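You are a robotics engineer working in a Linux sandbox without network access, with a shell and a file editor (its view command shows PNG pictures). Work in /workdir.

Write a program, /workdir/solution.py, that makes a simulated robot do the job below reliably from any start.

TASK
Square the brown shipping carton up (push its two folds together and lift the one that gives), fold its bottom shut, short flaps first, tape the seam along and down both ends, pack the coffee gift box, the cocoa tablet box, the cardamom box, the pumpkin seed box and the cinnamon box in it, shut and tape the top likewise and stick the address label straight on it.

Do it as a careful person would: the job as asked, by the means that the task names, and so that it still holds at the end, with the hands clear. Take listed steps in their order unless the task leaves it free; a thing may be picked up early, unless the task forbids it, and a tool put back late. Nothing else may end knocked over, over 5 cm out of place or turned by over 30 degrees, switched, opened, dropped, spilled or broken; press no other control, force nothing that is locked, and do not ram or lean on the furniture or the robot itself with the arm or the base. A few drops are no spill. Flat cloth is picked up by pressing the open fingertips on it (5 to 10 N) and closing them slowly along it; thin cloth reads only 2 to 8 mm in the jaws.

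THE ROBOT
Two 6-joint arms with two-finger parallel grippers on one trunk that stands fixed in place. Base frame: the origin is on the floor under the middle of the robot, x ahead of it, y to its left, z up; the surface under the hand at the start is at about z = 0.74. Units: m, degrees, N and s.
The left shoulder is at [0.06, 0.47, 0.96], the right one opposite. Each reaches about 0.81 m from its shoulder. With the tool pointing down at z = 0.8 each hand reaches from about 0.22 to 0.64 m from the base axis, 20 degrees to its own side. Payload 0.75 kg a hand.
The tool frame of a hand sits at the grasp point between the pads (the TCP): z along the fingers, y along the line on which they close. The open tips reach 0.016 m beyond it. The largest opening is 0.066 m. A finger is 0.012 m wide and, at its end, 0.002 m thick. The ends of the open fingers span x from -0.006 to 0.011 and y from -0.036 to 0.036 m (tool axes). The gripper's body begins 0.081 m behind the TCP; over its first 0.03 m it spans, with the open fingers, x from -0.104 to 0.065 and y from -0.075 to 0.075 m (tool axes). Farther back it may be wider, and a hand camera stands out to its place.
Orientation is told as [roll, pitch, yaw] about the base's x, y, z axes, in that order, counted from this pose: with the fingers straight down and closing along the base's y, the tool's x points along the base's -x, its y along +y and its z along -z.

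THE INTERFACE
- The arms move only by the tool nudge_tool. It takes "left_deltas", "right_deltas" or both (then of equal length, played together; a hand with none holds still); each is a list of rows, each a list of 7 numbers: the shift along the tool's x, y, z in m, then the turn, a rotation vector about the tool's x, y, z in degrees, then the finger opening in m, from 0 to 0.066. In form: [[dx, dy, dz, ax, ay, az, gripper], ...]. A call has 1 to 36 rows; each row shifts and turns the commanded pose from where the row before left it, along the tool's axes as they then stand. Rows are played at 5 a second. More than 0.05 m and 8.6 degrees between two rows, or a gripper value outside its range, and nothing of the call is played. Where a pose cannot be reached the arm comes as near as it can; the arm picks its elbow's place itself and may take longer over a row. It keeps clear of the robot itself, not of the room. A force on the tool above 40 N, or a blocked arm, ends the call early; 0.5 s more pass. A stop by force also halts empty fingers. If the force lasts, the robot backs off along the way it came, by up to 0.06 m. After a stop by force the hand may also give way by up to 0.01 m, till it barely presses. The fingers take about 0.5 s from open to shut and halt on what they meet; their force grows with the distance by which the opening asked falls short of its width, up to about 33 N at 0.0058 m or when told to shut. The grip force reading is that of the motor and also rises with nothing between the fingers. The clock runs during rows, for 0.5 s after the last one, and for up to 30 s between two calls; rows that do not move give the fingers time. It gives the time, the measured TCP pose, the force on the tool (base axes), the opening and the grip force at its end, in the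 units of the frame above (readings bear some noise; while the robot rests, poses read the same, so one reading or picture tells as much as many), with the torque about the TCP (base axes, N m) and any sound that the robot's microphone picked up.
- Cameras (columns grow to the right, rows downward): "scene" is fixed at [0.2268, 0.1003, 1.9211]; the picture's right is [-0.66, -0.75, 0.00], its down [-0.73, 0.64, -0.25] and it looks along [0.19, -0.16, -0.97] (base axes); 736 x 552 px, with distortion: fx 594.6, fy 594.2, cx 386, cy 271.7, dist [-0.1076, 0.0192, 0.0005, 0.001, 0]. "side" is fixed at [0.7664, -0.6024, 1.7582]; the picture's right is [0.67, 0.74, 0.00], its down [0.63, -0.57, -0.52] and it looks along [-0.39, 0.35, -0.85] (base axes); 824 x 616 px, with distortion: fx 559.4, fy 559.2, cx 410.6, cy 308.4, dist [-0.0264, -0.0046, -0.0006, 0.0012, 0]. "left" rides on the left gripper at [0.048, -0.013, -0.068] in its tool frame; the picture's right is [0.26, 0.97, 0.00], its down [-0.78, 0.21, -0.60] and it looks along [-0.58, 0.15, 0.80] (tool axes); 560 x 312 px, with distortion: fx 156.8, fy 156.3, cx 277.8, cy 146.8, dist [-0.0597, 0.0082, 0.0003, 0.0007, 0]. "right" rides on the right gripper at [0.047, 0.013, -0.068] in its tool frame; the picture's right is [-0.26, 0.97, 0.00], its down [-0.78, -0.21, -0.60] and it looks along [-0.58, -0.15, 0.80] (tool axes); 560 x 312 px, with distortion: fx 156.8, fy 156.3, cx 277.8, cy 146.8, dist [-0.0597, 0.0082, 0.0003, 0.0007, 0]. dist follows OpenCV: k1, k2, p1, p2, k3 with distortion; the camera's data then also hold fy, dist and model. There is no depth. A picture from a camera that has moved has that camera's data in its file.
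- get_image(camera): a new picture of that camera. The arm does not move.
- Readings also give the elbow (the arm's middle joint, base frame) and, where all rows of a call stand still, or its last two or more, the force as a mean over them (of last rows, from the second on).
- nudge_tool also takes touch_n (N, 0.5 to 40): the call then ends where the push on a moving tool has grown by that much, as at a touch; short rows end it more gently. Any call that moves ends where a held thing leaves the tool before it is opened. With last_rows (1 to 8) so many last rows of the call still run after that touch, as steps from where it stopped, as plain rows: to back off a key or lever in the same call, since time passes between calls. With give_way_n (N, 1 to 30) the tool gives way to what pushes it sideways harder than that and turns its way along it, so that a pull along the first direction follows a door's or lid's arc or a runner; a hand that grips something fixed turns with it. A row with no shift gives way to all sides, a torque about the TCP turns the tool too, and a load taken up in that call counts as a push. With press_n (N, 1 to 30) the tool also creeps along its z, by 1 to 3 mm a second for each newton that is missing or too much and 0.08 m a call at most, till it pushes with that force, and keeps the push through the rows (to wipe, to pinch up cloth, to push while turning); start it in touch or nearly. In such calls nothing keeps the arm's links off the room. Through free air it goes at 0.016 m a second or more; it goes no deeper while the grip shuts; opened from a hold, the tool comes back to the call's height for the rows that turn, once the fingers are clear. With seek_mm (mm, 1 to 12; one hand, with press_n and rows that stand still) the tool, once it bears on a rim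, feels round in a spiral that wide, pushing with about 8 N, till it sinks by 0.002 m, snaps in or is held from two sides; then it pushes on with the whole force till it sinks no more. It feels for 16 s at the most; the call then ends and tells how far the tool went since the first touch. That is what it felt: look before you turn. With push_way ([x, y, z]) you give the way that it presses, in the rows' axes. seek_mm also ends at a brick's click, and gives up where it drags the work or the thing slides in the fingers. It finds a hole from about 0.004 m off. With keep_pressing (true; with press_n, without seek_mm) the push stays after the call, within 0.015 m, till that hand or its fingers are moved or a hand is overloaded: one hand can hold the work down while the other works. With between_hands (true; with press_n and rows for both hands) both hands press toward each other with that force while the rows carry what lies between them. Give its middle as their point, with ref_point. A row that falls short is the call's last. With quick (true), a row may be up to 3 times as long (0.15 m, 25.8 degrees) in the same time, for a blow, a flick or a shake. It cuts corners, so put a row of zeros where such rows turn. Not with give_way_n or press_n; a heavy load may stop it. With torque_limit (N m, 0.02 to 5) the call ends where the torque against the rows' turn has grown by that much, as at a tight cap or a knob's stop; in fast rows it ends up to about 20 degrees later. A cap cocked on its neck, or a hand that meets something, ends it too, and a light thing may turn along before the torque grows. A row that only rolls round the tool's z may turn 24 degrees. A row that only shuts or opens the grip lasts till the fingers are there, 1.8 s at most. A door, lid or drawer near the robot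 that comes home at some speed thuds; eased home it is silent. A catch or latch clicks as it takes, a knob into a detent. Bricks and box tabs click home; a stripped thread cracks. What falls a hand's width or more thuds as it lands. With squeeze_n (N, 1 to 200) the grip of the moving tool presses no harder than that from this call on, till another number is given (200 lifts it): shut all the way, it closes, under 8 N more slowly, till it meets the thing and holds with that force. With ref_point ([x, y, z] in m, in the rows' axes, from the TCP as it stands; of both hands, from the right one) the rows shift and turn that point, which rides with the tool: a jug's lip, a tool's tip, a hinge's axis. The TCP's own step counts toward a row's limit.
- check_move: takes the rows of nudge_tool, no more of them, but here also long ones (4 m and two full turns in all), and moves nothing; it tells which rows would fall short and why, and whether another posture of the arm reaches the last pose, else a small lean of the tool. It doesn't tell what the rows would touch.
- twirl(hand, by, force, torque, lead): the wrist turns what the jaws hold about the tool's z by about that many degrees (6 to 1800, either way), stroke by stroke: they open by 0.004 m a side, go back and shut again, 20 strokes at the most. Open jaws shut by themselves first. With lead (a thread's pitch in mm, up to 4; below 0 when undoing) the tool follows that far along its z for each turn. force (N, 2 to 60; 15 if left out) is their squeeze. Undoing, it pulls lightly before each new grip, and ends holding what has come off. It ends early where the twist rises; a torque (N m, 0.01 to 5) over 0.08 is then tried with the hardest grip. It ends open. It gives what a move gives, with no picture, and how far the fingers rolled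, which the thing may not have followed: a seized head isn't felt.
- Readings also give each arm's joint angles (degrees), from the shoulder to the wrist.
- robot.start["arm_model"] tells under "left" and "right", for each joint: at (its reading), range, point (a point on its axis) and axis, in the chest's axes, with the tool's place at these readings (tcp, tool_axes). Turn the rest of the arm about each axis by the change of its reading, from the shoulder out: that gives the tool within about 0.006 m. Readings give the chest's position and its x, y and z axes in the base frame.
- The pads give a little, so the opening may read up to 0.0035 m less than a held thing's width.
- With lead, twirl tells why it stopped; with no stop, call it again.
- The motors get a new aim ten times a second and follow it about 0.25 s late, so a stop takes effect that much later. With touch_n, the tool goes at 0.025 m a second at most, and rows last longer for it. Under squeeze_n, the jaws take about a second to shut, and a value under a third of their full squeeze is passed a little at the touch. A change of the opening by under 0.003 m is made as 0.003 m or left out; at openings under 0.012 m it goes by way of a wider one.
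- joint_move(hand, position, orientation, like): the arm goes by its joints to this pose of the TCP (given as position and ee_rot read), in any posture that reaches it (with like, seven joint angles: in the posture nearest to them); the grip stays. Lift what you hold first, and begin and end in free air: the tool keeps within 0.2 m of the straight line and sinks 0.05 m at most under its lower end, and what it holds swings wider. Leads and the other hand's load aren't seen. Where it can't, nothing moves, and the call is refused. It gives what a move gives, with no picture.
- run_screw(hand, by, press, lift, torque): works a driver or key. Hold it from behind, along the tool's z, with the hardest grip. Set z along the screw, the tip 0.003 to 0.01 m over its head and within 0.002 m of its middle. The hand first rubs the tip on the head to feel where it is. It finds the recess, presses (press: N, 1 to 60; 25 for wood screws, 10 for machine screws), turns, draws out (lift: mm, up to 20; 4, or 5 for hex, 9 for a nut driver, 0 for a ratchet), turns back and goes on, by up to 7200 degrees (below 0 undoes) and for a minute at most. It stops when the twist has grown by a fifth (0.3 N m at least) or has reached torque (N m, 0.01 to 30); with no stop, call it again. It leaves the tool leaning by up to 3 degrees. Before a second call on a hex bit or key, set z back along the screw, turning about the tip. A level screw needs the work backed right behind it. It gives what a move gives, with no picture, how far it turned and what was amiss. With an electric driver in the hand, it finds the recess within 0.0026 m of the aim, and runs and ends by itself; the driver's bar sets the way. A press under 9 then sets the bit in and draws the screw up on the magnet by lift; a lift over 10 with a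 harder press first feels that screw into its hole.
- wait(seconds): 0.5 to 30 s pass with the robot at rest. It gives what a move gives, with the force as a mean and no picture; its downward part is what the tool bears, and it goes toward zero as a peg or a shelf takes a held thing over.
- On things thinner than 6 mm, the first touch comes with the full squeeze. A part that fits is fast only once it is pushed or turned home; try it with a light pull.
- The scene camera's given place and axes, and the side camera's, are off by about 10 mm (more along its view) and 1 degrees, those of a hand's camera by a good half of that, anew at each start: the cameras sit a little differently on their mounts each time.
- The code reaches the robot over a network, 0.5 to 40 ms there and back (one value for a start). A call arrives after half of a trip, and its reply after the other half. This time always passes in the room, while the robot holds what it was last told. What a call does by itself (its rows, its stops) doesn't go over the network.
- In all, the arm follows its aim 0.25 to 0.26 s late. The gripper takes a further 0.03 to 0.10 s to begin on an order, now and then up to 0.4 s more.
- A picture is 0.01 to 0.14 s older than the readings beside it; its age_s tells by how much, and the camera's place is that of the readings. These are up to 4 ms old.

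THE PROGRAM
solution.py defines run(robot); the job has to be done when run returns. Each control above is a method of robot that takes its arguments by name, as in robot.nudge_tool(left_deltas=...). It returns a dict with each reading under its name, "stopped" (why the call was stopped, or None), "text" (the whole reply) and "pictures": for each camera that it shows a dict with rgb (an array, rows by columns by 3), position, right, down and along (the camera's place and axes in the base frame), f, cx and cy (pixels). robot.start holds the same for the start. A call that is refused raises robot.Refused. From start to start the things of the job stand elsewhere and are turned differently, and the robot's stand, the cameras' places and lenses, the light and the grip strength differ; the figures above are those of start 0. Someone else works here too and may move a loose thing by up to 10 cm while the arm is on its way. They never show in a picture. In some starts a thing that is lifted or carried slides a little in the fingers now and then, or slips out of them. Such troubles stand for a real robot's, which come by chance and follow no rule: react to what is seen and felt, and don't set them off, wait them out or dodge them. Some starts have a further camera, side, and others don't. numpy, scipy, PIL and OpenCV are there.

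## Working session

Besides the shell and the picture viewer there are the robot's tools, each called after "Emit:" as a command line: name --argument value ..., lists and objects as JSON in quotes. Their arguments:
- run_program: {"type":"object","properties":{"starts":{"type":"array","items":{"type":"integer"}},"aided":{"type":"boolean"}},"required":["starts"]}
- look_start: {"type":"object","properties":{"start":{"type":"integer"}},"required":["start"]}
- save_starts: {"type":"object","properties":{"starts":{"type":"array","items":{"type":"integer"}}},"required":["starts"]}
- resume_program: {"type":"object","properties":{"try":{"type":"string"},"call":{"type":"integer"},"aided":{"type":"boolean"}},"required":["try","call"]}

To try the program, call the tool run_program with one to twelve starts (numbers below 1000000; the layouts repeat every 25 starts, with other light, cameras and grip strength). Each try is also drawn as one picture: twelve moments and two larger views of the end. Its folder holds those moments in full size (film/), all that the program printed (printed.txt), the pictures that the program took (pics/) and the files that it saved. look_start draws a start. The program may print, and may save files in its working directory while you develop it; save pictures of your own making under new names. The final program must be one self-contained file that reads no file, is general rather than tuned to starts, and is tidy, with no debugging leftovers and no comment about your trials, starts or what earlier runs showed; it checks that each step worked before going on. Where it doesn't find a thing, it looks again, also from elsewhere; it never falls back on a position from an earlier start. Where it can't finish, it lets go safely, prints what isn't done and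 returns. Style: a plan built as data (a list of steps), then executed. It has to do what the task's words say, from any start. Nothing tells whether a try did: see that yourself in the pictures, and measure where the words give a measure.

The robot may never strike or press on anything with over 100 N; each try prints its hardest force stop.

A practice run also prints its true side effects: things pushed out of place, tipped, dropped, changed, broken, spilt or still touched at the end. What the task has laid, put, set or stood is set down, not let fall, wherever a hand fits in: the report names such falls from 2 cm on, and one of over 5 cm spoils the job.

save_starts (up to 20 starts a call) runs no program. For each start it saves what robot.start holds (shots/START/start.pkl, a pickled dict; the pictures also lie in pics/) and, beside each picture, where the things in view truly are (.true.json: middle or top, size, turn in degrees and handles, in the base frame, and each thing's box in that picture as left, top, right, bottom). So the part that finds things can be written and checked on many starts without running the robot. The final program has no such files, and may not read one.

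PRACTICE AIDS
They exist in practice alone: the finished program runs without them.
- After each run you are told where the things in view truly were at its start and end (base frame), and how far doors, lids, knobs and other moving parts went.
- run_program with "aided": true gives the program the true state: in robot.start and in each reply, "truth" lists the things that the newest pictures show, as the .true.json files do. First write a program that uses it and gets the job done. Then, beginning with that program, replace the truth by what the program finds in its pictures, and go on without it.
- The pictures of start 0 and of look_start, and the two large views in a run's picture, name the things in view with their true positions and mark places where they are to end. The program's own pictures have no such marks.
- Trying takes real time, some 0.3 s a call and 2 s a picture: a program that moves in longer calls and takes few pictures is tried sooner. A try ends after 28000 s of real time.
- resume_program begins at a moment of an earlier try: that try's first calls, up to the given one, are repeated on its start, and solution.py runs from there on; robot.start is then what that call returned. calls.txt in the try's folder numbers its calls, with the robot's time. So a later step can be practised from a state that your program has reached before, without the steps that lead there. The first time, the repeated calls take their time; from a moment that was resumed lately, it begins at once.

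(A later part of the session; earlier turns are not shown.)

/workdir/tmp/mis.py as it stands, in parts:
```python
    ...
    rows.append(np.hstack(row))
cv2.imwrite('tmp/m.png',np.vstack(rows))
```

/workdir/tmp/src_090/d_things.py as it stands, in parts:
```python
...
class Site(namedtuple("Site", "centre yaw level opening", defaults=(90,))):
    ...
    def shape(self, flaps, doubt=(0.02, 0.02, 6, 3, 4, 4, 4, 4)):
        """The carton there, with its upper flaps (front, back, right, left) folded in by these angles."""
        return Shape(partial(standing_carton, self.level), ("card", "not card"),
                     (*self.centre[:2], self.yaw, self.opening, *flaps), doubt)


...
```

```bash
cd /workdir && cat src/d_things.py && cat src/i_pack.py
```

```text
# --------------------------------------------------------------------------- the things of the job

LENGTH, WIDTH, FLAP, SHEET = 0.24, 0.17, 0.085, 0.0035  # the carton
LONG_HINGE, SHORT_HINGE = 0.051, 0.047  # from the middle of its walls
LYING = TABLE + SHEET / 2  # the level of the front wall while the carton lies on it
ON_FLAPS = TABLE + LONG_HINGE + FLAP  # the level of the walls' middle, as the carton stands
ON_END = TABLE + (LENGTH + SHEET) / 2
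ON_BOTTOM = TABLE + LONG_HINGE + SHEET / 2
UP, SHORTS_IN, SHUT = (0, 0, 0, 0), (0, 0, 90, 90), (90, 90, 90, 90)  # the front, back, right and left upper flaps

# A box's print has 13 strips from end to end. Each has four cells from the edge to the middle line,
# and each cell three digits to the base 36 for its red, blue and light.
Box = namedtuple("Box", "size print")
BOXES = {
    "coffee gift box": Box((0.1, 0.054, 0.04),
        "ebegchfbffbe fbeiekifkifk fbeiekifljgm eadhdihdihdi eadgchgcigci eadd9dd9dd9d fbeeaefbffae "
        "jflkgnkfmkgn miqmirminmhk mirmirmirmiq mirmirmirmir mirmirmirmir mirmirmiqmiq"),
    "cardamom box": Box((0.07, 0.046, 0.03),
        "bifeiiiinkio cigiinlgplfp dihkhpldmkak dihjhojdkjbj cigihmiejidh ciggikjhnjgm iimiinkiokip "
        "ljqljqljqljq ljrljrljrljr ljqljrljrliq hilhilhilhil bifbigdiidii aiebigdiidih"),
    "pumpkin seed box": Box((0.075, 0.048, 0.032),
        "nann8mn8mn8n n8lo6ko6kn7k n8mn7ln7ln7m n8nn7nn7nn7m n8nn7on6mn6m n9nn7on7nn7n mbomapmapmao "
        "mgqmgrmeplco ljrlirlfokcm ljsljrkinkhn ljslkrjlniml ljsljskkqklp ljrljsljrljr"),
    "cinnamon box": Box((0.09, 0.04, 0.028),
        "xhgxhiwhixhi xggxfiwfjwfi tdjtcjtcktdk oenofpofqngq oeonfpnfqngq qalqampbmpbm qakpbnoepnfp "
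        "pdmngqnhpoho ofonhoqfjseh oenogoqflrfk qblpdnofopfo q9kq9lpbmpcn qakq9lpcnpdo"),
    "cocoa tablet box": Box((0.095, 0.052, 0.036),
        "tbisacrd9qea xbftagubcsce wbgsdkpgoohp sdkohqmirmir qfmmirmionil qgmmirmirmjr seknhqmismis "
        "vbhsdkogpnhq wceubgubgsci seardcrdbrdc ohhnhmnhmnhm pg7pf9ofaofa qg0pf5pf9pf8"),
}

PLATE = span((-0.3, -0.7, TABLE), (0.185, 0.7, 0.83))  # on which the arms stand
LOOSE = (0.03, 0.03, 10)  # how far a thing may be off the place where it is looked for


def carton_blocks(opening, bottom_flaps=(0,) * 4, top_flaps=(0,) * 4):
    """Walls and flaps about the front wall's middle: x toward the top, y along that wall and z toward the back wall."""
    side = vec(0, -cos(opening), sin(opening))
    walls = ((0 * Y, Y, LENGTH, LONG_HINGE), (WIDTH * side, -Y, LENGTH, LONG_HINGE),
             ((WIDTH * side - LENGTH * Y) / 2, -side, WIDTH, SHORT_HINGE),
             ((WIDTH * side + LENGTH * Y) / 2, side, WIDTH, SHORT_HINGE))
    blocks = []
    for (middle, along, length, hinge), *angles in zip(walls, bottom_flaps, top_flaps):
        inward = vec(0, -along[2], along[1])
        blocks.append([middle, hinge * X, length / 2 * along, SHEET / 2 * inward])
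        for way, angle in zip((-X, X), angles):
            out, face = way * cos(angle) + inward * sin(angle), inward * cos(angle) - way * sin(angle)
            blocks.append([middle + hinge * way + FLAP / 2 * out, FLAP / 2 * out, (length / 2 - 0.002) * along,
                           SHEET / 2 * face])
    return np.array(blocks)


def placed_carton(level, x, y, yaw, opening, *upper_flaps):
    if level == LYING:
        return placed(carton_blocks(opening), vec(x, y, level), rot_z(yaw))
    along, across = heading(yaw), heading(yaw - 90)
    front = vec(x, y, level) - WIDTH / 2 * heading(yaw + opening - 180)
    axes = np.column_stack([-along, -Z, across] if level == ON_END else [-Z, along, across])
    return placed(carton_blocks(opening, upper_flaps, SHUT if level == ON_BOTTOM else UP), front, axes)


class Site(namedtuple("Site", "centre yaw level opening", defaults=(90,))):
    """Where the carton is; as it stands, 'along' runs with its seam and 'across' toward its back wall."""
    along = property(lambda self: heading(self.yaw))
    across = property(lambda self: heading(self.yaw + self.opening - 180))

    def at(self, along, across, up):
        return self.centre + along * self.along + across * self.across + (self.level + up) * Z


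class Carton(Shape):
    """The carton at a site with its upper flaps folded in by some angles, and by how much its angles are in doubt."""
    site = property(lambda self: Site(self.centre, self.yaw, self.level, self.value[3]))
    flaps = property(lambda self: self.value[4:])

    def __init__(self, site, flaps=UP, wall_doubt=3, flap_doubt=4):
        self.level, lies = site.level, site.level == LYING
        super().__init__(partial(placed_carton, site.level), ("card", "table" if lies else "not card"),
                         (*site.centre[:2], site.yaw, site.opening, *flaps), (*LOOSE, wall_doubt, *[0 if lies else flap_doubt] * 4))


def clearance(blocks, obstacles, shifts=np.zeros((1, 3))):
    """For each shift of the blocks, how far they keep from the obstacles that stand as high; negative if they overlap."""
    ways = np.array([heading(yaw) for yaw in range(0, 360, 10)] + [-Z]).T
    own, other = (way * part[:, 0] @ ways + np.abs(part[:, 1:] @ ways).sum(1) for way, part in ((1, blocks), (-1, obstacles)))
    return -(own[:, None] + other + (shifts @ ways)[:, None, None]).min(3).max((1, 2))


def disc_blocks(centre, radius, half_height):
    return [block(centre, rot_z(turn), (radius * cos(11.25), radius * sin(11.25), half_height))
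            for turn in np.arange(0, 180, 22.5)]


# The tape gun about the middle of its handle: x toward the roller, z along the roll's axis.
GUN_REDS = np.array([span((-0.062, -0.01, -0.0135), (0.062, 0.01, 0.0135)), *disc_blocks(vec(0.1245, 0.024, 0.023), 0.0385, 0.001)])
GUN_TAPE = np.array([span((0.17, -0.04, -0.023), (0.23, -0.014, 0.027)), *disc_blocks(vec(0.2313, -0.031, 0.002), 0.019, 0.025),
                     *disc_blocks(vec(0.1275, 0.024, 0.002), 0.052, 0.025)])
GUN_BULK = np.array([GUN_REDS[0], span((0.07, -0.028, -0.029), (0.178, 0.076, 0.029)), span((0.178, -0.04, -0.029), (0.242, 0.01, 0.029))])
GUN_LEVEL = TABLE + 0.029
GUN_RESTS = ((0, 0, 0.029), (180, -2, 0.023), (90, -7.5, 0.018), (270, -20, 0.031), (270, 49, 0.168))  # roll, pitch, handle's height


def lying_gun(x, y, yaw, blocks=GUN_REDS):
    return placed(blocks, vec(x, y, GUN_LEVEL), rot_z(yaw))


def fallen_gun(x, y, yaw, roll, pitch, height):
    blocks = [GUN_REDS[0], span((0.056, -0.033, -0.029), (0.18, 0.018, -0.026)), *GUN_TAPE]
    return placed(blocks, vec(x, y, TABLE + height), rot_z(yaw) @ rot_y(pitch) @ rot_x(roll))


def lying_box(x, y, yaw, *size):
    return block(vec(x, y, TABLE + size[2] / 2), rot_z(yaw), vec(*size) / 2)[None]


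def lying_label(x, y, yaw, z=0.815):
    return block(vec(x, y, z), rot_z(yaw), (0.057, 0.038, 0.0002))[None]


def standing_feeder(x, y, yaw):
    return np.vstack([placed([span((-0.085, -0.06, 0), (0.033, 0.06, 0.075))], vec(x, y, TABLE), rot_z(yaw)), lying_label(x, y, yaw)])


def on_table(build, *fixed):
    """A shape that is told by its outline against the table."""
    return Shape(build, ("not table", "table"), (0.45, 0, 0, *fixed), LOOSE + (0,) * len(fixed))


def put(shape, place):
    shape.value[:len(place)] = shape.prior[:len(place)] = place


def around(shape, far, step, turn, turn_step):
    """Places (x, y, yaw) within some distance and angle of the shape's."""
    near = np.arange(-far, far + step / 2, step)
    return shape.value[:3] + grid(near, near, np.arange(-turn, turn + turn_step / 2, turn_step))


def turned(spots, yaws):
    return np.c_[np.repeat(spots[:, :2], len(yaws), axis=0), np.tile(yaws, len(spots))]


def printed(name):
    """The colours on the top of a box, cell by cell."""
    digits = vec(*(int(digit, 36) for digit in BOXES[name].print.replace(" ", ""))).reshape(13, 4, 3)
    return np.float32(0.065 * (digits[:, [0, 1, 2, 3, 2, 1, 0]].reshape(-1, 3) - 20))


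def top_colours(view, box, places):
    """For each place, the colours that the view has where the cells of the box's top would be."""
    top = box.blocks[0]
    face = grid(np.linspace(-0.85, 0.85, 13), np.linspace(-0.8, 0.8, 7)) @ top[1:3] @ rot_z(box.yaw) + (top[0, 2] + top[3, 2]) * Z
    soft = cv2.GaussianBlur(view.colours, (0, 0), 0.0025 * view.focal[0] / norm(view.eye - top[0]))
    return np.concatenate([view.sample(soft, view.project(laid(face, places[at:at + 200]))) for at in range(0, len(places), 200)])


def correlation(colours, look, strips):
    """How well each of the colour patterns goes with the look, when so many strips of them are levelled out one by one."""
    seen, known = (pattern.reshape(len(pattern), strips, -1, 3) for pattern in (colours, look[None]))
    seen, known = (pattern - pattern.mean(2, keepdims=True) for pattern in (seen, known))
    return np.maximum((seen * known).sum((1, 2, 3)), 0) / np.sqrt((seen ** 2).sum((1, 2, 3)) * (known ** 2).sum() + 1e-3)


def search(views, shape, places, grain, reaches=(8, 4, 3)):
    """Put the shape at that one of the places which suits the views best, and fit it there; returns its match."""
    if not len(places):
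        return 0
    put(shape, places[np.argmax(sum(likelihoods(view, shape, places, grain) for view in views))])
    return match(fit([(view, shape) for view in views], [shape], reaches))


def recognise(view, box, look, places):
    """Put the box near that one of the places where its top has most of the look; returns how much, up to 1."""
    if not len(places):
        return 0
    for step, kept in ((0.003, 20), (0.001, 1), (0.001, 1)):
        colours = top_colours(view, box, places)
        alike = correlation(colours, look, 1) * ramp(np.linalg.norm((colours - look).mean(1)[:, :2], axis=1), 0.5, 0.25)
        if kept == 1:
            alike *= np.sqrt(correlation(colours, look, 13))
        best = places[np.argsort(-alike)[:kept]]
        put(box, best[0])
        places = (best[:, None] - best[0] + around(box, 2 * step, step, 2000 * step, 1000 * step)).reshape(-1, 3)
    return alike.max()


def spots_of(view, taken, near_edge, colour, z, far=0.74):
    """Points at the height z over the table, round which the view has the colour and none of the blocks taken."""
    spots = grid(np.arange(near_edge + 0.01, far, 0.008), np.arange(-0.7, 0.7, 0.008), [z])
    spots = spots[evidence(view, colour, spots[:, None] + grid([-0.007, 0, 0.007], [-0.007, 0, 0.007], [0])) > 0.7]
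    spots = spots[evidence(view, "table", spots[:, None] + [0.1 * heading(yaw) for yaw in range(0, 360, 20)]) > 0.25]
    return spots[~covers(taken, view.eye, spots - view.eye)]


def table_edge(view):
    """The x at which the table begins."""
    xs = np.arange(0.4, 0.18, -0.002)
    blue = view.sample(view.shade("table"), view.project(grid(xs, np.arange(-0.55, 0.55, 0.02), [TABLE]).reshape(len(xs), -1, 3)))
    return xs[np.argmax(np.append(blue.mean(1)[:-1] < 0.15, True))]


# --------------------------------------------------------------------------- turning over and packing

def on_long_walls(site, grip, roll, squeeze):
    """Fingertips on both long walls, at grip (along, up) from their middle before the carton was rolled by that angle.

    The right ones press midway between the left ones, so that both of these bear and the carton cannot swing."""
    turn, pitch = rotation(-roll * site.across), roll / 10  # the fingertips hold only end on
    return [tips_at(site.at(0, way * (WIDTH / 2 - squeeze), 0) + turn @ (grip[0] * site.along + grip[1] * Z),
                    turn @ aim(-way * site.across * cos(pitch) + site.along * sin(pitch), x=site.along), gap)
            for way, gap in ((1, 0.064), (-1, 0.014))]


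def roll_carton(job, site, grip):
    """Press the carton between both hands, and roll it a quarter turn to stand at that site."""
    rig, start, end = job.rig, job.site, job.room_for(site, *on_long_walls(site, grip, 90, -0.015))
    if start.level in (end.level, ON_BOTTOM):
        return

    def held(roll, lift, squeeze=0.004):
        share, level = roll / 90, (start if roll < 45 else end).level
        site = Site(start.centre + share * (end.centre - start.centre), start.yaw + share * wrap(end.yaw - start.yaw),
                    level + lift * (0.97 - level))
        return on_long_walls(site, grip, roll, squeeze)

    rig.swing(*map(Arm.start_of, rig.arms.values(), zip(held(0, 1, -0.03), held(0, 0), held(45, 1), held(90, 1), held(90, 0))))
    rig.move(*held(0, 0, -0.02))
    rig.settle()
    rig.move(*held(0, 0), step=0.004, rest=2)
    forces('squeezed'); angles()
    rig.follow([held(roll, lift) for roll, lift in ((0, 0.3), (8, 0.7), (20, 1), (35, 1))], step=0.012, turn=5)
    forces('rolled'); angles()
    rig.follow([held(roll, lift) for roll, lift in ((50, 1), (70, 1), (82, 0.7), (90, 0.25))], step=0.012, turn=5)
    forces('rolled'); angles()
    rig.move(*held(90, 0), step=0.005)
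    forces('down'); angles()
    rig.move(*held(90, 0, -0.025), step=0.008)
    rig.move(*held(90, 1, -0.04))
    job.inspect(*(Carton(site, UP if site.level == ON_BOTTOM else SHUT) for site in (end, start)))
    require(job.site.level == end.level, "the carton has not rolled over")


Slot = namedtuple("Slot", "along across height roll pitches")  # the hand leans so as to fit between the flaps
FLOOR = TABLE + 2 * SHEET


def holding_box(size, slot, pitch, centre, axes):
    """The tool's pose on a box with this centre and these axes; a negative pitch leans as a positive, the hand turned round."""
    fingers = aim(-Z * cos(pitch) - X * sin(abs(pitch)), x=X if pitch >= 0 else -X)
    return Pose(centre + axes @ vec(-0.2 * slot.along, 0, size[2] / 2 - 0.007), axes @ fingers, min(size[1] + 0.016, OPEN))


def on_box(job, arm, name, slot, box):
    """The pose in which to take the lying box, from whichever end suits the arm and the things around."""
    size = 2 * np.linalg.norm(box.blocks[0, 1:], axis=1)

    def merit(pose):
        q = np.array([arm.joints_for(arm.eased(backed(pose, height))) for height in (0, 0.07)])
        freedom = min((q - JOINT_MIN).min(), (JOINT_MAX - q).min(), q[:, 4].min(), 25) - abs(q[0, 5]) / 30
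        room = clearance(hand_at(pose), job.all_but(name))[0]
        return freedom + 2000 * min(room, 0.015) - 1000 * arm.strain(pose)

    return max((holding_box(size, slot, pitch, box.blocks[0, 0], rot_z(box.yaw + turn))
                for pitch in slot.pitches for turn in (0, 180)), key=merit)


def drag_clear(job, arm, name, grasp):
    """Press on a box and slide it to the nearest place where the fingers fit beside it."""
    box, others, move = job.loose[name], job.all_but(name), partial(job.rig.move_one, arm)
    shifts = grid(np.arange(-0.08, 0.085, 0.01), np.arange(-0.08, 0.085, 0.01), [0])
    shifts = shifts[box.centre[0] + shifts[:, 0] > job.near_edge + 0.06]
    room = np.minimum(clearance(hand_at(grasp), others, shifts), 0.015)
    room += sum(np.minimum(clearance(box.blocks, others, share * shifts), 0.005) for share in (0.3, 0.6, 1))
    strain = vec(*(arm.strain(shifted(grasp, shift)) for shift in shifts))
    shift = shifts[np.argmax(10 * room - np.linalg.norm(shifts, axis=1) - 3 * strain)]
    top = tips_at(box.blocks[0, 0] + box.blocks[0, 3], grasp.R, 0.02)
    move([top._replace(p=arm.goal.p), backed(top, 0.015)], step=0.012)
    move([shifted(top, -0.012 * Z), shifted(top, 1.15 * shift - 0.012 * Z), shifted(top, shift + 0.02 * Z)], step=0.005)
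    move(backed(shifted(top, shift), 0.11))
    log('dragged', mm(shift))


def close_in(job, arm, name, slot):
    """Bring the open fingers just over a box, and see that it lies between them; returns the pose in which to take it."""
    box, move = job.loose[name], partial(job.rig.move_one, arm)
    for _ in range(4):
        grasp = job.hover_over(name, arm, partial(on_box, job, arm, name, slot), 0.078)
        log('room', mm(clearance(hand_at(grasp), job.all_but(name))))
        if clearance(hand_at(grasp), job.all_but(name))[0] < -0.003:
            drag_clear(job, arm, name, grasp)
            continue
        move(backed(grasp, 0.035), step=0.012)
        job.rig.settle(arm.side)
        centre = box.centre
        merit, _ = job.match_at(job.eyes.look(arm.side), name, around(box, 0.004, 0.004, 4, 4))
        log('  close', name[:4], '%.2f' % merit, mm(box.centre - centre))
        if merit > GLIMPSED and norm(box.centre - centre) < 0.007:
            return grasp
        move(backed(grasp, 0.12))
    raise Trouble(f"the fingers cannot be brought round the {name}")


def pack_box(job, name, slot):
    """Take a box from the table and set it down in its slot in the carton."""
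    rig = job.rig
    arm, size = rig.left if job.loose[name].centre[1] > 0 else rig.right, BOXES[name].size
    move, site, outward = partial(rig.move_one, arm), job.site, np.sign(slot.across) * job.site.across
    grasp = close_in(job, arm, name, slot)
    move(grasp, step=0.008)
    rig.grip(**{arm.side: 0})
    job.taken = Taken(arm, name, grasp)
    move(shifted(grasp, 0.05 * Z, 0), step=0.012)
    boxlog(name, arm, 'lifted')
    require(abs(arm.gap - size[1]) < 0.006, f"the {name} is not between the fingers")

    centre = flat(site.at(slot.along, slot.across, 0))
    centre[2] = FLOOR + slot.height + (size[1] * sin(slot.roll) + size[2] * cos(slot.roll)) / 2
    pitch = min(slot.pitches, key=lambda pitch: abs(sin(pitch) + grasp.R[2, 0]))
    down = holding_box(size, slot, pitch, centre, rot_z(site.yaw) @ rot_x(-np.sign(slot.across) * slot.roll))._replace(gap=0)
    inward = -np.sign(slot.along) * site.along
    way_in = [Pose(vec(*(down.p + aside * outward + ahead * inward)[:2], max(z, down.p[2] + 0.012)), down.R, 0)
              for aside, ahead, z in ((-0.02, 0.025, 1), (-0.014, 0.02, 0.945), (0, 0.015, 0.9), (0, 0.012, 0.86),
                                      (-0.012, 0.006, 0.835), (-0.006, 0, 0.815), (0, 0, 0))]
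    high = Pose(flat(grasp.p) + Z, grasp.R, 0)
    rig.swing_one(arm, [high, way_in[0]])
    rig.settle(arm.side)
    boxlog(name, arm, 'over')
    require(abs(arm.gap - size[1]) < 0.006, f"the {name} has slipped from the fingers")
    for aside in (0, -0.008, 0.008):  # anew if the hand comes to rest on a flap's edge
        move([shifted(pose, aside * outward) for pose in way_in[1:5]] + way_in[5:], step=0.01)
        boxlog(name, arm, 'in')
        move(down, step=0.005, rest=2)
        boxlog(name, arm, 'down')
        if arm.pose.p[2] < down.p[2] + 0.02:
            break
    require(arm.pose.p[2] < down.p[2] + 0.04, f"the {name} does not go down into the carton")
    job.taken = None
    rig.grip(**{arm.side: grasp.gap})
    boxlog(name, arm, 'open')
    move([pose._replace(gap=grasp.gap) for pose in way_in[::-1]], step=0.012)
    boxlog(name, arm, 'out')
    arm.trim[:] = 0
    rig.swing_one(arm, [high, PARKED])
    view = job.glance(UP)
    require(view, "the carton is not where it was")
    require(name not in job.update(view), f"the {name} is not in the carton")
    del job.loose[name]


def fold_top_short_flaps(job, along):
    """Fold both short flaps in, wedge them with the right hand's open fingers, and shut the back flap on them with the left."""
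    rig, site = job.rig, job.site
    if job.carton.flaps[:2].min() > 70:
        return

    def upright(point, lean, gap=OPEN):
        return tips_at(point, aim(site.across * sin(lean) - Z * cos(lean), x=-site.across), gap)

    def folded(angle, off=0):
        far = on_flap(site.at(-LENGTH / 2, 0.008, SHORT_HINGE), -site.along, angle, 0.071, off)
        return (on_short_flap(site, 1, angle, np.interp(angle, (30, 90), (0.06, 0.045)), 57, off),
                upright(far + OPEN / 2 * site.along, 6))

    def wedge(along, across, up, lean=15, gap=OPEN):
        return upright(site.at(along, across, SHORT_HINGE + up), lean, gap)

    def trapping(angle, off=0):
        return on_long_flaps(site, angle, along, off)[0]

    come_down_to(rig, folded(0, 0.02))
    rig.follow([folded(angle) for angle in (0, 15, 30, 45, 60, 75, 90, 105)], step=0.006)
    angles('both'); wedgelog()
    rig.move(folded(124)[0], [wedge(-0.004, 0, -0.025, 10), wedge(0, -0.008, -0.04)], step=0.005)
    rig.move(right=wedge(0.001 - rig.right.lag @ site.along, -0.008, -0.039 - rig.right.lag[2] / 2), step=0.005)
    angles('wedge'); wedgelog()
    rig.move(left=[folded(90)[0], backed(folded(90)[0], 0.04), shifted(backed(folded(90)[0], 0.04), 0.09 * Z)], step=0.012)
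    angles('left out'); wedgelog()
    rig.move(left=[shifted(trapping(0, 0.02), 0.06 * Z), trapping(0, 0.02)], step=0.015)
    rig.move(left=[trapping(angle) for angle in (0, 15, 30, 45, 60, 75)], step=0.006)
    angles('trap')
    rig.grip(right=0.02)
    angles('narrow')
    rig.move(right=[backed(rig.right.goal, 0.07), wedge(-0.02, -0.05, 0.13, 10, 0)], step=0.01)
    rig.move(left=[trapping(angle) for angle in (90, TRAPPED)], step=0.006)
    rig.swing(right=PARKED)
    angles('right out')
    view = job.glance((0, 88, 90, 90))
    require(view and abs(rig.left.tips[2] - site.level - LONG_HINGE) < 0.012 and lid_shows(view, job.site, 1),
            "the back flap does not lie on the short ones")
```

```bash
cd /workdir && ls runs/137_start6023/pics | tr '\n' ' ' ; echo; ls runs/137_start6019/pics | tr '\n' ' '; echo; cat dev/h.py | head -150; tail -60 runs/137_start6023/calls.txt | cut -c1-200
```

```text
000_left.json 000_left.png 000_right.json 000_right.png 000_scene.json 000_scene.png 000_side.json 000_side.png 005_scene.json 005_scene.png 008_left.json 008_left.png 010_left.json 010_left.png 013_left.json 013_left.png 015_left.json 015_left.png 018_left.json 018_left.png 020_left.json 020_left.png 024_right.json 024_right.png 027_right.json 027_right.png 029_right.json 029_right.png 032_right.json 032_right.png 035_right.json 035_right.png 037_right.json 037_right.png 040_scene.json 040_scene.png 059_scene.json 059_scene.png 060_left.json 060_left.png 061_right.json 061_right.png 077_scene.json 077_scene.png 078_left.json 078_left.png 079_right.json 079_right.png 095_scene.json 095_scene.png 096_left.json 096_left.png 097_right.json 097_right.png 116_scene.json 116_scene.png 117_left.json 117_left.png 118_right.json 118_right.png 130_scene.json 130_scene.png 131_left.json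 131_left.png 132_right.json 132_right.png 145_scene.json 145_scene.png 147_scene.json 147_scene.png 151_right.json 151_right.png 171_scene.json 171_scene.png 172_left.json 172_left.png 178_scene.json 178_scene.png 179_left.json 179_left.png 193_scene.json 193_scene.png 220_scene.json 220_scene.png 222_left.json 222_left.png 223_right.json 223_right.png 237_scene.json 237_scene.png 238_left.json 238_left.png 239_right.json 239_right.png 251_scene.json 251_scene.png 252_left.json 252_left.png 253_right.json 253_right.png 255_scene.json 255_scene.png 259_left.json 259_left.png 262_scene.json 262_scene.png 265_left.json 265_left.png 268_scene.json 268_scene.png 272_left.json 272_left.png 275_scene.json 275_scene.png 279_left.json 279_left.png 290_scene.json 290_scene.png 291_left.json 291_left.png 292_right.json 292_right.png 295_scene.json 295_scene.png 298_left.json 298_left.png 301_scene.json 301_scene.png 304_left.json 304_left.png 307_scene.json 307_scene.png 310_left.json 310_left.png 313_scene.json 313_scene.png 316_left.json 316_left.png 323_scene.json 323_scene.png 324_left.json 324_left.png 325_right.json 325_right.png 328_scene.json 328_scene.png 332_left.json 332_left.png 335_scene.json 335_scene.png 339_left.json 339_left.png 342_scene.json 342_scene.png 345_left.json 345_left.png 348_scene.json 348_scene.png 352_left.json 352_left.png 359_scene.json 359_scene.png 360_left.json 360_left.png 361_right.json 361_right.png 364_scene.json 364_scene.png 368_left.json 368_left.png 371_scene.json 371_scene.png 375_left.json 375_left.png 378_scene.json 378_scene.png 382_left.json 382_left.png 385_scene.json 385_scene.png 388_left.json 388_left.png 
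000_left.json 000_left.png 000_right.json 000_right.png 000_scene.json 000_scene.png 000_side.json 000_side.png 005_scene.json 005_scene.png 008_left.json 008_left.png 010_left.json 010_left.png 013_left.json 013_left.png 015_left.json 015_left.png 018_left.json 018_left.png 020_left.json 020_left.png 024_right.json 024_right.png 027_right.json 027_right.png 029_right.json 029_right.png 032_right.json 032_right.png 035_right.json 035_right.png 037_right.json 037_right.png 040_scene.json 040_scene.png 060_scene.json 060_scene.png 061_left.json 061_left.png 062_right.json 062_right.png 078_scene.json 078_scene.png 079_left.json 079_left.png 080_right.json 080_right.png 096_scene.json 096_scene.png 097_left.json 097_left.png 098_right.json 098_right.png 113_scene.json 113_scene.png 114_left.json 114_left.png 115_right.json 115_right.png 127_scene.json 127_scene.png 128_left.json 128_left.png 129_right.json 129_right.png 142_scene.json 142_scene.png 144_scene.json 144_scene.png 146_right.json 146_right.png 166_scene.json 166_scene.png 167_left.json 167_left.png 173_scene.json 173_scene.png 174_left.json 174_left.png 187_scene.json 187_scene.png 210_scene.json 210_scene.png 212_left.json 212_left.png 213_right.json 213_right.png 226_scene.json 226_scene.png 227_left.json 227_left.png 228_right.json 228_right.png 241_scene.json 241_scene.png 242_left.json 242_left.png 243_right.json 243_right.png 245_scene.json 245_scene.png 248_left.json 248_left.png 252_left.json 252_left.png 266_scene.json 266_scene.png 272_scene.json 272_scene.png 273_left.json 273_left.png 274_right.json 274_right.png 277_scene.json 277_scene.png 280_right.json 280_right.png 283_scene.json 283_scene.png 285_right.json 285_right.png 288_scene.json 288_scene.png 290_right.json 290_right.png 293_scene.json 293_scene.png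 295_right.json 295_right.png 302_scene.json 302_scene.png 303_left.json 303_left.png 304_right.json 304_right.png 307_scene.json 307_scene.png 311_right.json 311_right.png 314_scene.json 314_scene.png 318_right.json 318_right.png 321_scene.json 321_scene.png 324_right.json 324_right.png 327_scene.json 327_scene.png 329_right.json 329_right.png 336_scene.json 336_scene.png 337_left.json 337_left.png 338_right.json 338_right.png 341_scene.json 341_scene.png 343_right.json 343_right.png 346_scene.json 346_scene.png 350_right.json 350_right.png 353_scene.json 353_scene.png 356_right.json 356_right.png 359_scene.json 359_scene.png 361_right.json 361_right.png 
"""development harness: builds src into one module, logs, records replies, checkpoints the job"""
import sys,glob,pickle,os,copy,types,time,json,traceback
_src=''.join(open(f).read() for f in sorted(glob.glob('/workdir/src/*.py')))
_path='/workdir/tmp/lib_%d.py'%os.getpid() if os.getcwd()=='/workdir' else os.path.abspath('lib.py')
if os.getcwd()!='/workdir': open(_path,'w').write(_src)
else:
    import linecache; linecache.cache[_path]=(len(_src),None,_src.splitlines(True),_path)
lib=types.ModuleType('lib'); sys.modules['lib']=lib; exec(compile(_src,_path,'exec'),lib.__dict__)
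from lib import *
sys.path.insert(0,'/workdir/dev')
from truth import carton_truth,gun_truth
np.set_printoptions(precision=4,suppress=True,linewidth=200)
D=types.SimpleNamespace(n=0,truth={},gauge=(np.eye(3),np.zeros(3)),mute=False,job=None,record=True,out=None,step='',dry=False)
def log(*a):
    if D.out: print(*a,file=D.out); return
    with open('log.txt','a') as f: print(*a,file=f)
lib.log=log; lib.DRY=False
def mm(v): return (np.asarray(v)*1000).round(0).astype(int)
lib.mm=mm
def loadall(f):
    o=[]; f=open(f,'rb')
    try:
        while 1: o.append(pickle.load(f))
    except EOFError: return o
def pack(r):
    r=dict(r); r['pictures']={k:{**p,'rgb':cv2.imencode('.png',p['rgb'])[1]} for k,p in r.get('pictures',{}).items()}; return r
def unpack(r):
    r=dict(r); r['pictures']={k:{**p,'rgb':cv2.imdecode(p['rgb'],1)} for k,p in r.get('pictures',{}).items()}; return r
def take(r):
    if 'truth' in r:
        T={t['name'].replace('brown shipping ',''):t for t in r['truth']}; has=any('flap' in k or 'wall' in k for k in T)
        D.truth={**{k:v for k,v in D.truth.items() if not(has and 'carton' in k)},**{k:v for k,v in T.items() if has or 'carton' not in k}}; D.stale=not has
_call=Rig.call
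def call(s,name,**kw):
    D.n+=1; k=len(s.sounds)
    try: r=_call(s,name,**kw)
    except s.robot.Refused as e:
        log('REFUSED',D.n,name,str(e)[:100])
        if D.record: pickle.dump((D.n,name,None),open('replies.pkl','ab'))
        raise
    take(r)
    if 'left_position' in r: D.F=[vec(*r[k+'_contact_force']).round().astype(int) for k in SIDES]
    if D.record: pickle.dump((D.n,name,pack(r)),open('replies.pkl','ab'))
    if r.get('stopped'): log('STOP',D.n,r['stopped'][:90])
    if [x for x in s.sounds[k:] if not(D.mute and x=='rip')]: log('SND',D.n,*s.sounds[k:])
    if 'out of reach' in r['text']: log('REACH',D.n)
    return r
Rig.call=call
Rig.__getstate__=lambda s:{k:v for k,v in s.__dict__.items() if k!='robot'}
def mark(name,step=None):
    if D.record: pickle.dump((D.n,name,step,pickle.dumps((D.job,D.gauge,D.truth))),open('marks.pkl','ab'))
    log('MARK',D.n,name)
lib.mark=mark
def restore(robot,run,call):
    n,name,step,blob=[m for m in loadall('/workdir/runs/%s/marks.pkl'%run) if m[0]==call][-1]
    D.job,D.gauge,D.truth=pickle.loads(blob); D.n=n; D.job.rig.robot=robot
    if type(robot).__name__=='Mock': robot.dry(D.job)
    return step
def setgauge():
    C=carton_truth(D.truth); c=D.job.carton
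    if C: R=rot_z(c.yaw-yaw_of(C['R'][:,0])); D.gauge=R,c.centre-R@flat(C['t'])
def mine(p): return D.gauge[0]@vec(*p)+D.gauge[1]
def ct():
    C=carton_truth(D.truth)
    if C: C.update(R=D.gauge[0]@C['R'],t=mine(C['t']),c=mine(C['c']))
    return C
def angles(tag=''):
    if D.dry: return
    C=ct()
    if not C: return log(tag,D.n,'no truth')
    R=C['R']; up=abs(R[2,0])>.7
    log(tag,D.n,'STALE'*getattr(D,'stale',0),'th=%.0f'%C['th'],'c' if up else 'o',mm(C['c' if up else 't']),'yaw=%.1f'%yaw_of(R[:,1 if up else 0]),'tilt=%.0f'%np.degrees(np.arccos(abs(R[2,0 if up else 2]))),'roll=%.0f'%np.degrees(np.arccos(-R[2,0])),*['%s=%.0f'%(k,v) for k,v in sorted(C['fl'].items(),key=lambda kv:kv[0][::-1]) if abs(v)>3],'lag',*[mm(a.lag) for a in D.job.rig.arms.values()])
lib.angles=angles
def forces(tag=''): log(tag,D.n,*[x for a,F in zip(D.job.rig.arms.values(),D.F) for x in('|',mm(a.tips),'lag',mm(a.lag),'F',F)])
lib.forces=forces
def snap(cam,tag=''):
    r=D.job.rig.call('get_image',camera=cam); cv2.imwrite('im%03d_%s_%s.png'%(D.n,tag,cam),r['pictures'][cam]['rgb'][:,:,::-1])
lib.snap=snap
def stepname(step):
    f=getattr(step,'func',step); k=getattr(step,'keywords',{})
    return f.__name__+('_'+k['name'][:4] if 'name' in k else '')
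def logged(step,key,skip=None):
    def go(job,*a):
        if skip and skip(key): return
        name=stepname(step); mark(name,key); t0=time.process_time()
        try: step(job,*a)
        except Trouble as e: log('TROUBLE',D.n,name,e); angles('at'); D.troubles+=1; raise
        except Exception: log('CRASH',D.n,traceback.format_exc()[-700:]); D.troubles+=99; raise
        if name=='survey': setgauge(); calib(job)
        angles('done %.0fs'%(time.process_time()-t0))
        if name==D.upto: mark('end',key and (key[0],key[1]+1)); raise Halt()
    return go
class Halt(BaseException): pass
def drive(robot,source=None,upto=None,most=3):
    """run PLAN from its start or from the mark source=(run, call); gives up after so many troubles"""
    D.upto=upto; D.troubles=0; first=[(0,0)]
    if source: first[0]=restore(robot,*source); job=D.job
    else: job=D.job=Job(robot); take(robot.start); D.record and pickle.dump((0,'start',pack(robot.start)),open('replies.pkl','ab'))
    lib.PLAN=[(n,[logged(st,(i,j),lambda key:key<first[0]) for j,st in enumerate(steps)]) for i,(n,steps) in enumerate(PLAN)]
    lib.survey=lib.PLAN[0][1][0]; rv=logged(review,None); lg=logged(let_go,None)
    def again(job): first[0]=(0,0) if not source else (first[0][0],0); rv(job)
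    def leave(job):
        lg(job)
        if D.troubles>=most: raise Halt()
    lib.review=again; lib.let_go=leave; lib.print=lambda *a:(print(*a),log('PRINT',*a))
    try: log('PRINT','The carton is done' if all(carry_out(job,steps) for _,steps in lib.PLAN) else 'Not done')
    except Halt: pass
class Replay:
    """gives back the recorded replies of a run"""
    class Refused(Exception): pass
    def __init__(s,run,call=0):
        s.R={n:(name,r) for n,name,r in loadall('/workdir/runs/%s/replies.pkl'%run)}; s.start=unpack(s.R[0][1]) if 0 in s.R else None; s.n=call; D.record=False; D.out=sys.stdout; D.n=call
    def __getattr__(s,name):
        def f(**kw):
            s.n+=1
            while s.R[s.n][0]!=name: s.n+=1
            if s.R[s.n][1] is None: raise s.Refused()
            return unpack(s.R[s.n][1])
        return f
def montage(ims,cols,name='m',scale=1):
    h=max(i.shape[0] for i in ims); w=max(i.shape[1] for i in ims); ims=list(ims)+[np.zeros((1,1,3),np.uint8)]*(-len(ims)%cols)
    P=[cv2.copyMakeBorder(np.uint8(i),0,h-i.shape[0],0,w-i.shape[1],0) for i in ims]
    M=np.vstack([np.hstack(P[i:i+cols]) for i in range(0,len(P),cols)])
    cv2.imwrite('/workdir/tmp/%s.png'%name,cv2.resize(M,None,fx=scale,fy=scale,interpolation=cv2.INTER_AREA)[:,:,::-1])
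def draw(V,S,k=1):
    im=cv2.resize(np.uint8(V.rgb),None,fx=k,fy=k,interpolation=cv2.INTER_CUBIC); V.place()
    for sh in S:
        e=Sighting(V,sh,3)
        if not len(e.found): continue
        ok=np.zeros(len(e.found),bool); ok[e.found]=np.abs(e.misses())<1.2
        for p,o in zip(V.project(e.points()),ok): cv2.circle(im,tuple(((p+.5)*k).astype(int)),int(k>1),(0,255,0) if o else (255,0,255),-1)
    return im
lib.draw=draw
def calib(job):
    o=[]
    for n,sh in job.loose.items():
        t=D.truth.get(n) or D.truth.get('red '+n)
        if t:
            p=mine(t['handles'][0] if 'gun' in n else t['centre']); o.append('%s %s %.1f'%(n[:4],mm(sh.value[:2]-p[:2]),wrap(sh.yaw-t['yaw']-(0 if 'gun' in n else 90)-yaw_of(D.gauge[0][:,0]),180)))
    log('  gauge',mm(mine((.45,0,0))-vec(.45,0,0))[:2],'%.2f'%yaw_of(D.gauge[0][:,0]),'edge %.3f'%job.near_edge,*o)
    for a in job.rig.arms.values(): log('  ',a.side,a.offsets.value.round(1),mm(a.seat.value[:3]),a.seat.value[3:5].round(1),mm(a.mount.value[:3]))
def report(job,shape,views,sightings):
    C=ct(); v=shape.value; e=''
    if C:
        up=abs(C['R'][2,0])>.7; e='err %s yaw %.1f th %.1f'%(mm(v[:2]-C['c' if up else 't'][:2]),wrap(v[2]-yaw_of(C['R'][:,1 if up else 0]),180),v[3]-C['th'])
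    log('  seen',D.n,mm(v[:2]),v[2:].round(0).astype(int),e,'match',*['%.2f'%match([s]) for s in sightings])
    if D.record: cv2.imwrite('fit%03d.jpg'%D.n,np.vstack([cv2.resize(draw(views[0],[shape]),(560,420))]+[draw(V,[shape]) for V in views[1:]])[:,:,::-1])
lib.report=report
def seen(job,name,view):
    sh=job.loose[name]; t=D.truth.get(name) or D.truth.get('red '+name); e=''
298 711.7 s nudge_tool
299 711.7 s get_image
300 723.8 s nudge_tool
301 724.7 s nudge_tool
302 725.6 s nudge_tool
303 725.6 s get_image
304 728.6 s nudge_tool
305 732.9 s nudge_tool
306 733.0 s get_image
307 742.4 s nudge_tool
308 743.3 s nudge_tool
309 743.3 s get_image
310 746.2 s nudge_tool
311 750.6 s nudge_tool
312 750.6 s get_image
313 758.3 s nudge_tool
314 759.2 s nudge_tool
315 760.1 s nudge_tool
316 760.2 s get_image
317 763.2 s nudge_tool
318 764.7 s nudge_tool
319 766.3 s nudge_tool
320 769.4 s nudge_tool
321 773.6 s nudge_tool
322 777.2 s nudge_tool
323 777.2 s get_image
324 777.5 s get_image
325 777.7 s get_image
326 791.5 s nudge_tool
327 792.6 s nudge_tool
328 792.6 s get_image
329 800.5 s nudge_tool
330 801.5 s nudge_tool
331 802.4 s nudge_tool
332 802.4 s get_image
333 805.5 s nudge_tool
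334 809.8 s nudge_tool
335 809.8 s get_image
336 817.8 s nudge_tool
337 818.8 s nudge_tool
338 819.7 s nudge_tool
339 819.7 s get_image
340 823.9 s nudge_tool
341 828.2 s nudge_tool
342 828.2 s get_image
343 837.5 s nudge_tool
344 838.4 s nudge_tool
345 839.4 s nudge_tool
346 839.4 s get_image
347 842.0 s nudge_tool
348 846.4 s nudge_tool
349 846.4 s get_image
350 855.8 s nudge_tool
351 856.7 s nudge_tool
352 856.8 s get_image
353 860.5 s nudge_tool
354 862.0 s nudge_tool
355 863.5 s nudge_tool
356 866.7 s nudge_tool
357 870.9 s nudge_tool
```

```bash
cd /workdir && cat > tmp/mo.py <<'E'
import sys,cv2,numpy as np,glob
run=sys.argv[1]; cols=int(sys.argv[2]); ims=[]
for n in sys.argv[3:]:
    f=glob.glob('runs/%s/pics/%03d_*.png'%(run,int(n)))[0]; im=cv2.imread(f)
    im=cv2.resize(im,(560,int(im.shape[0]*560/im.shape[1])),interpolation=cv2.INTER_AREA); im=cv2.copyMakeBorder(im,0,420-im.shape[0],0,0,0) if im.shape[0]<420 else im[:420]
    cv2.putText(im,n,(5,20),0,.7,(0,255,255),2); ims.append(im)
ims+=[ims[0]*0]*(-len(ims)%cols)
cv2.imwrite('tmp/m.png',np.vstack([np.hstack(ims[i:i+cols]) for i in range(0,len(ims),cols)]))
E
python tmp/mo.py 137_start6023 3 40 251 255 259 262 265 268 272 298
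```

```text
(no output)
```

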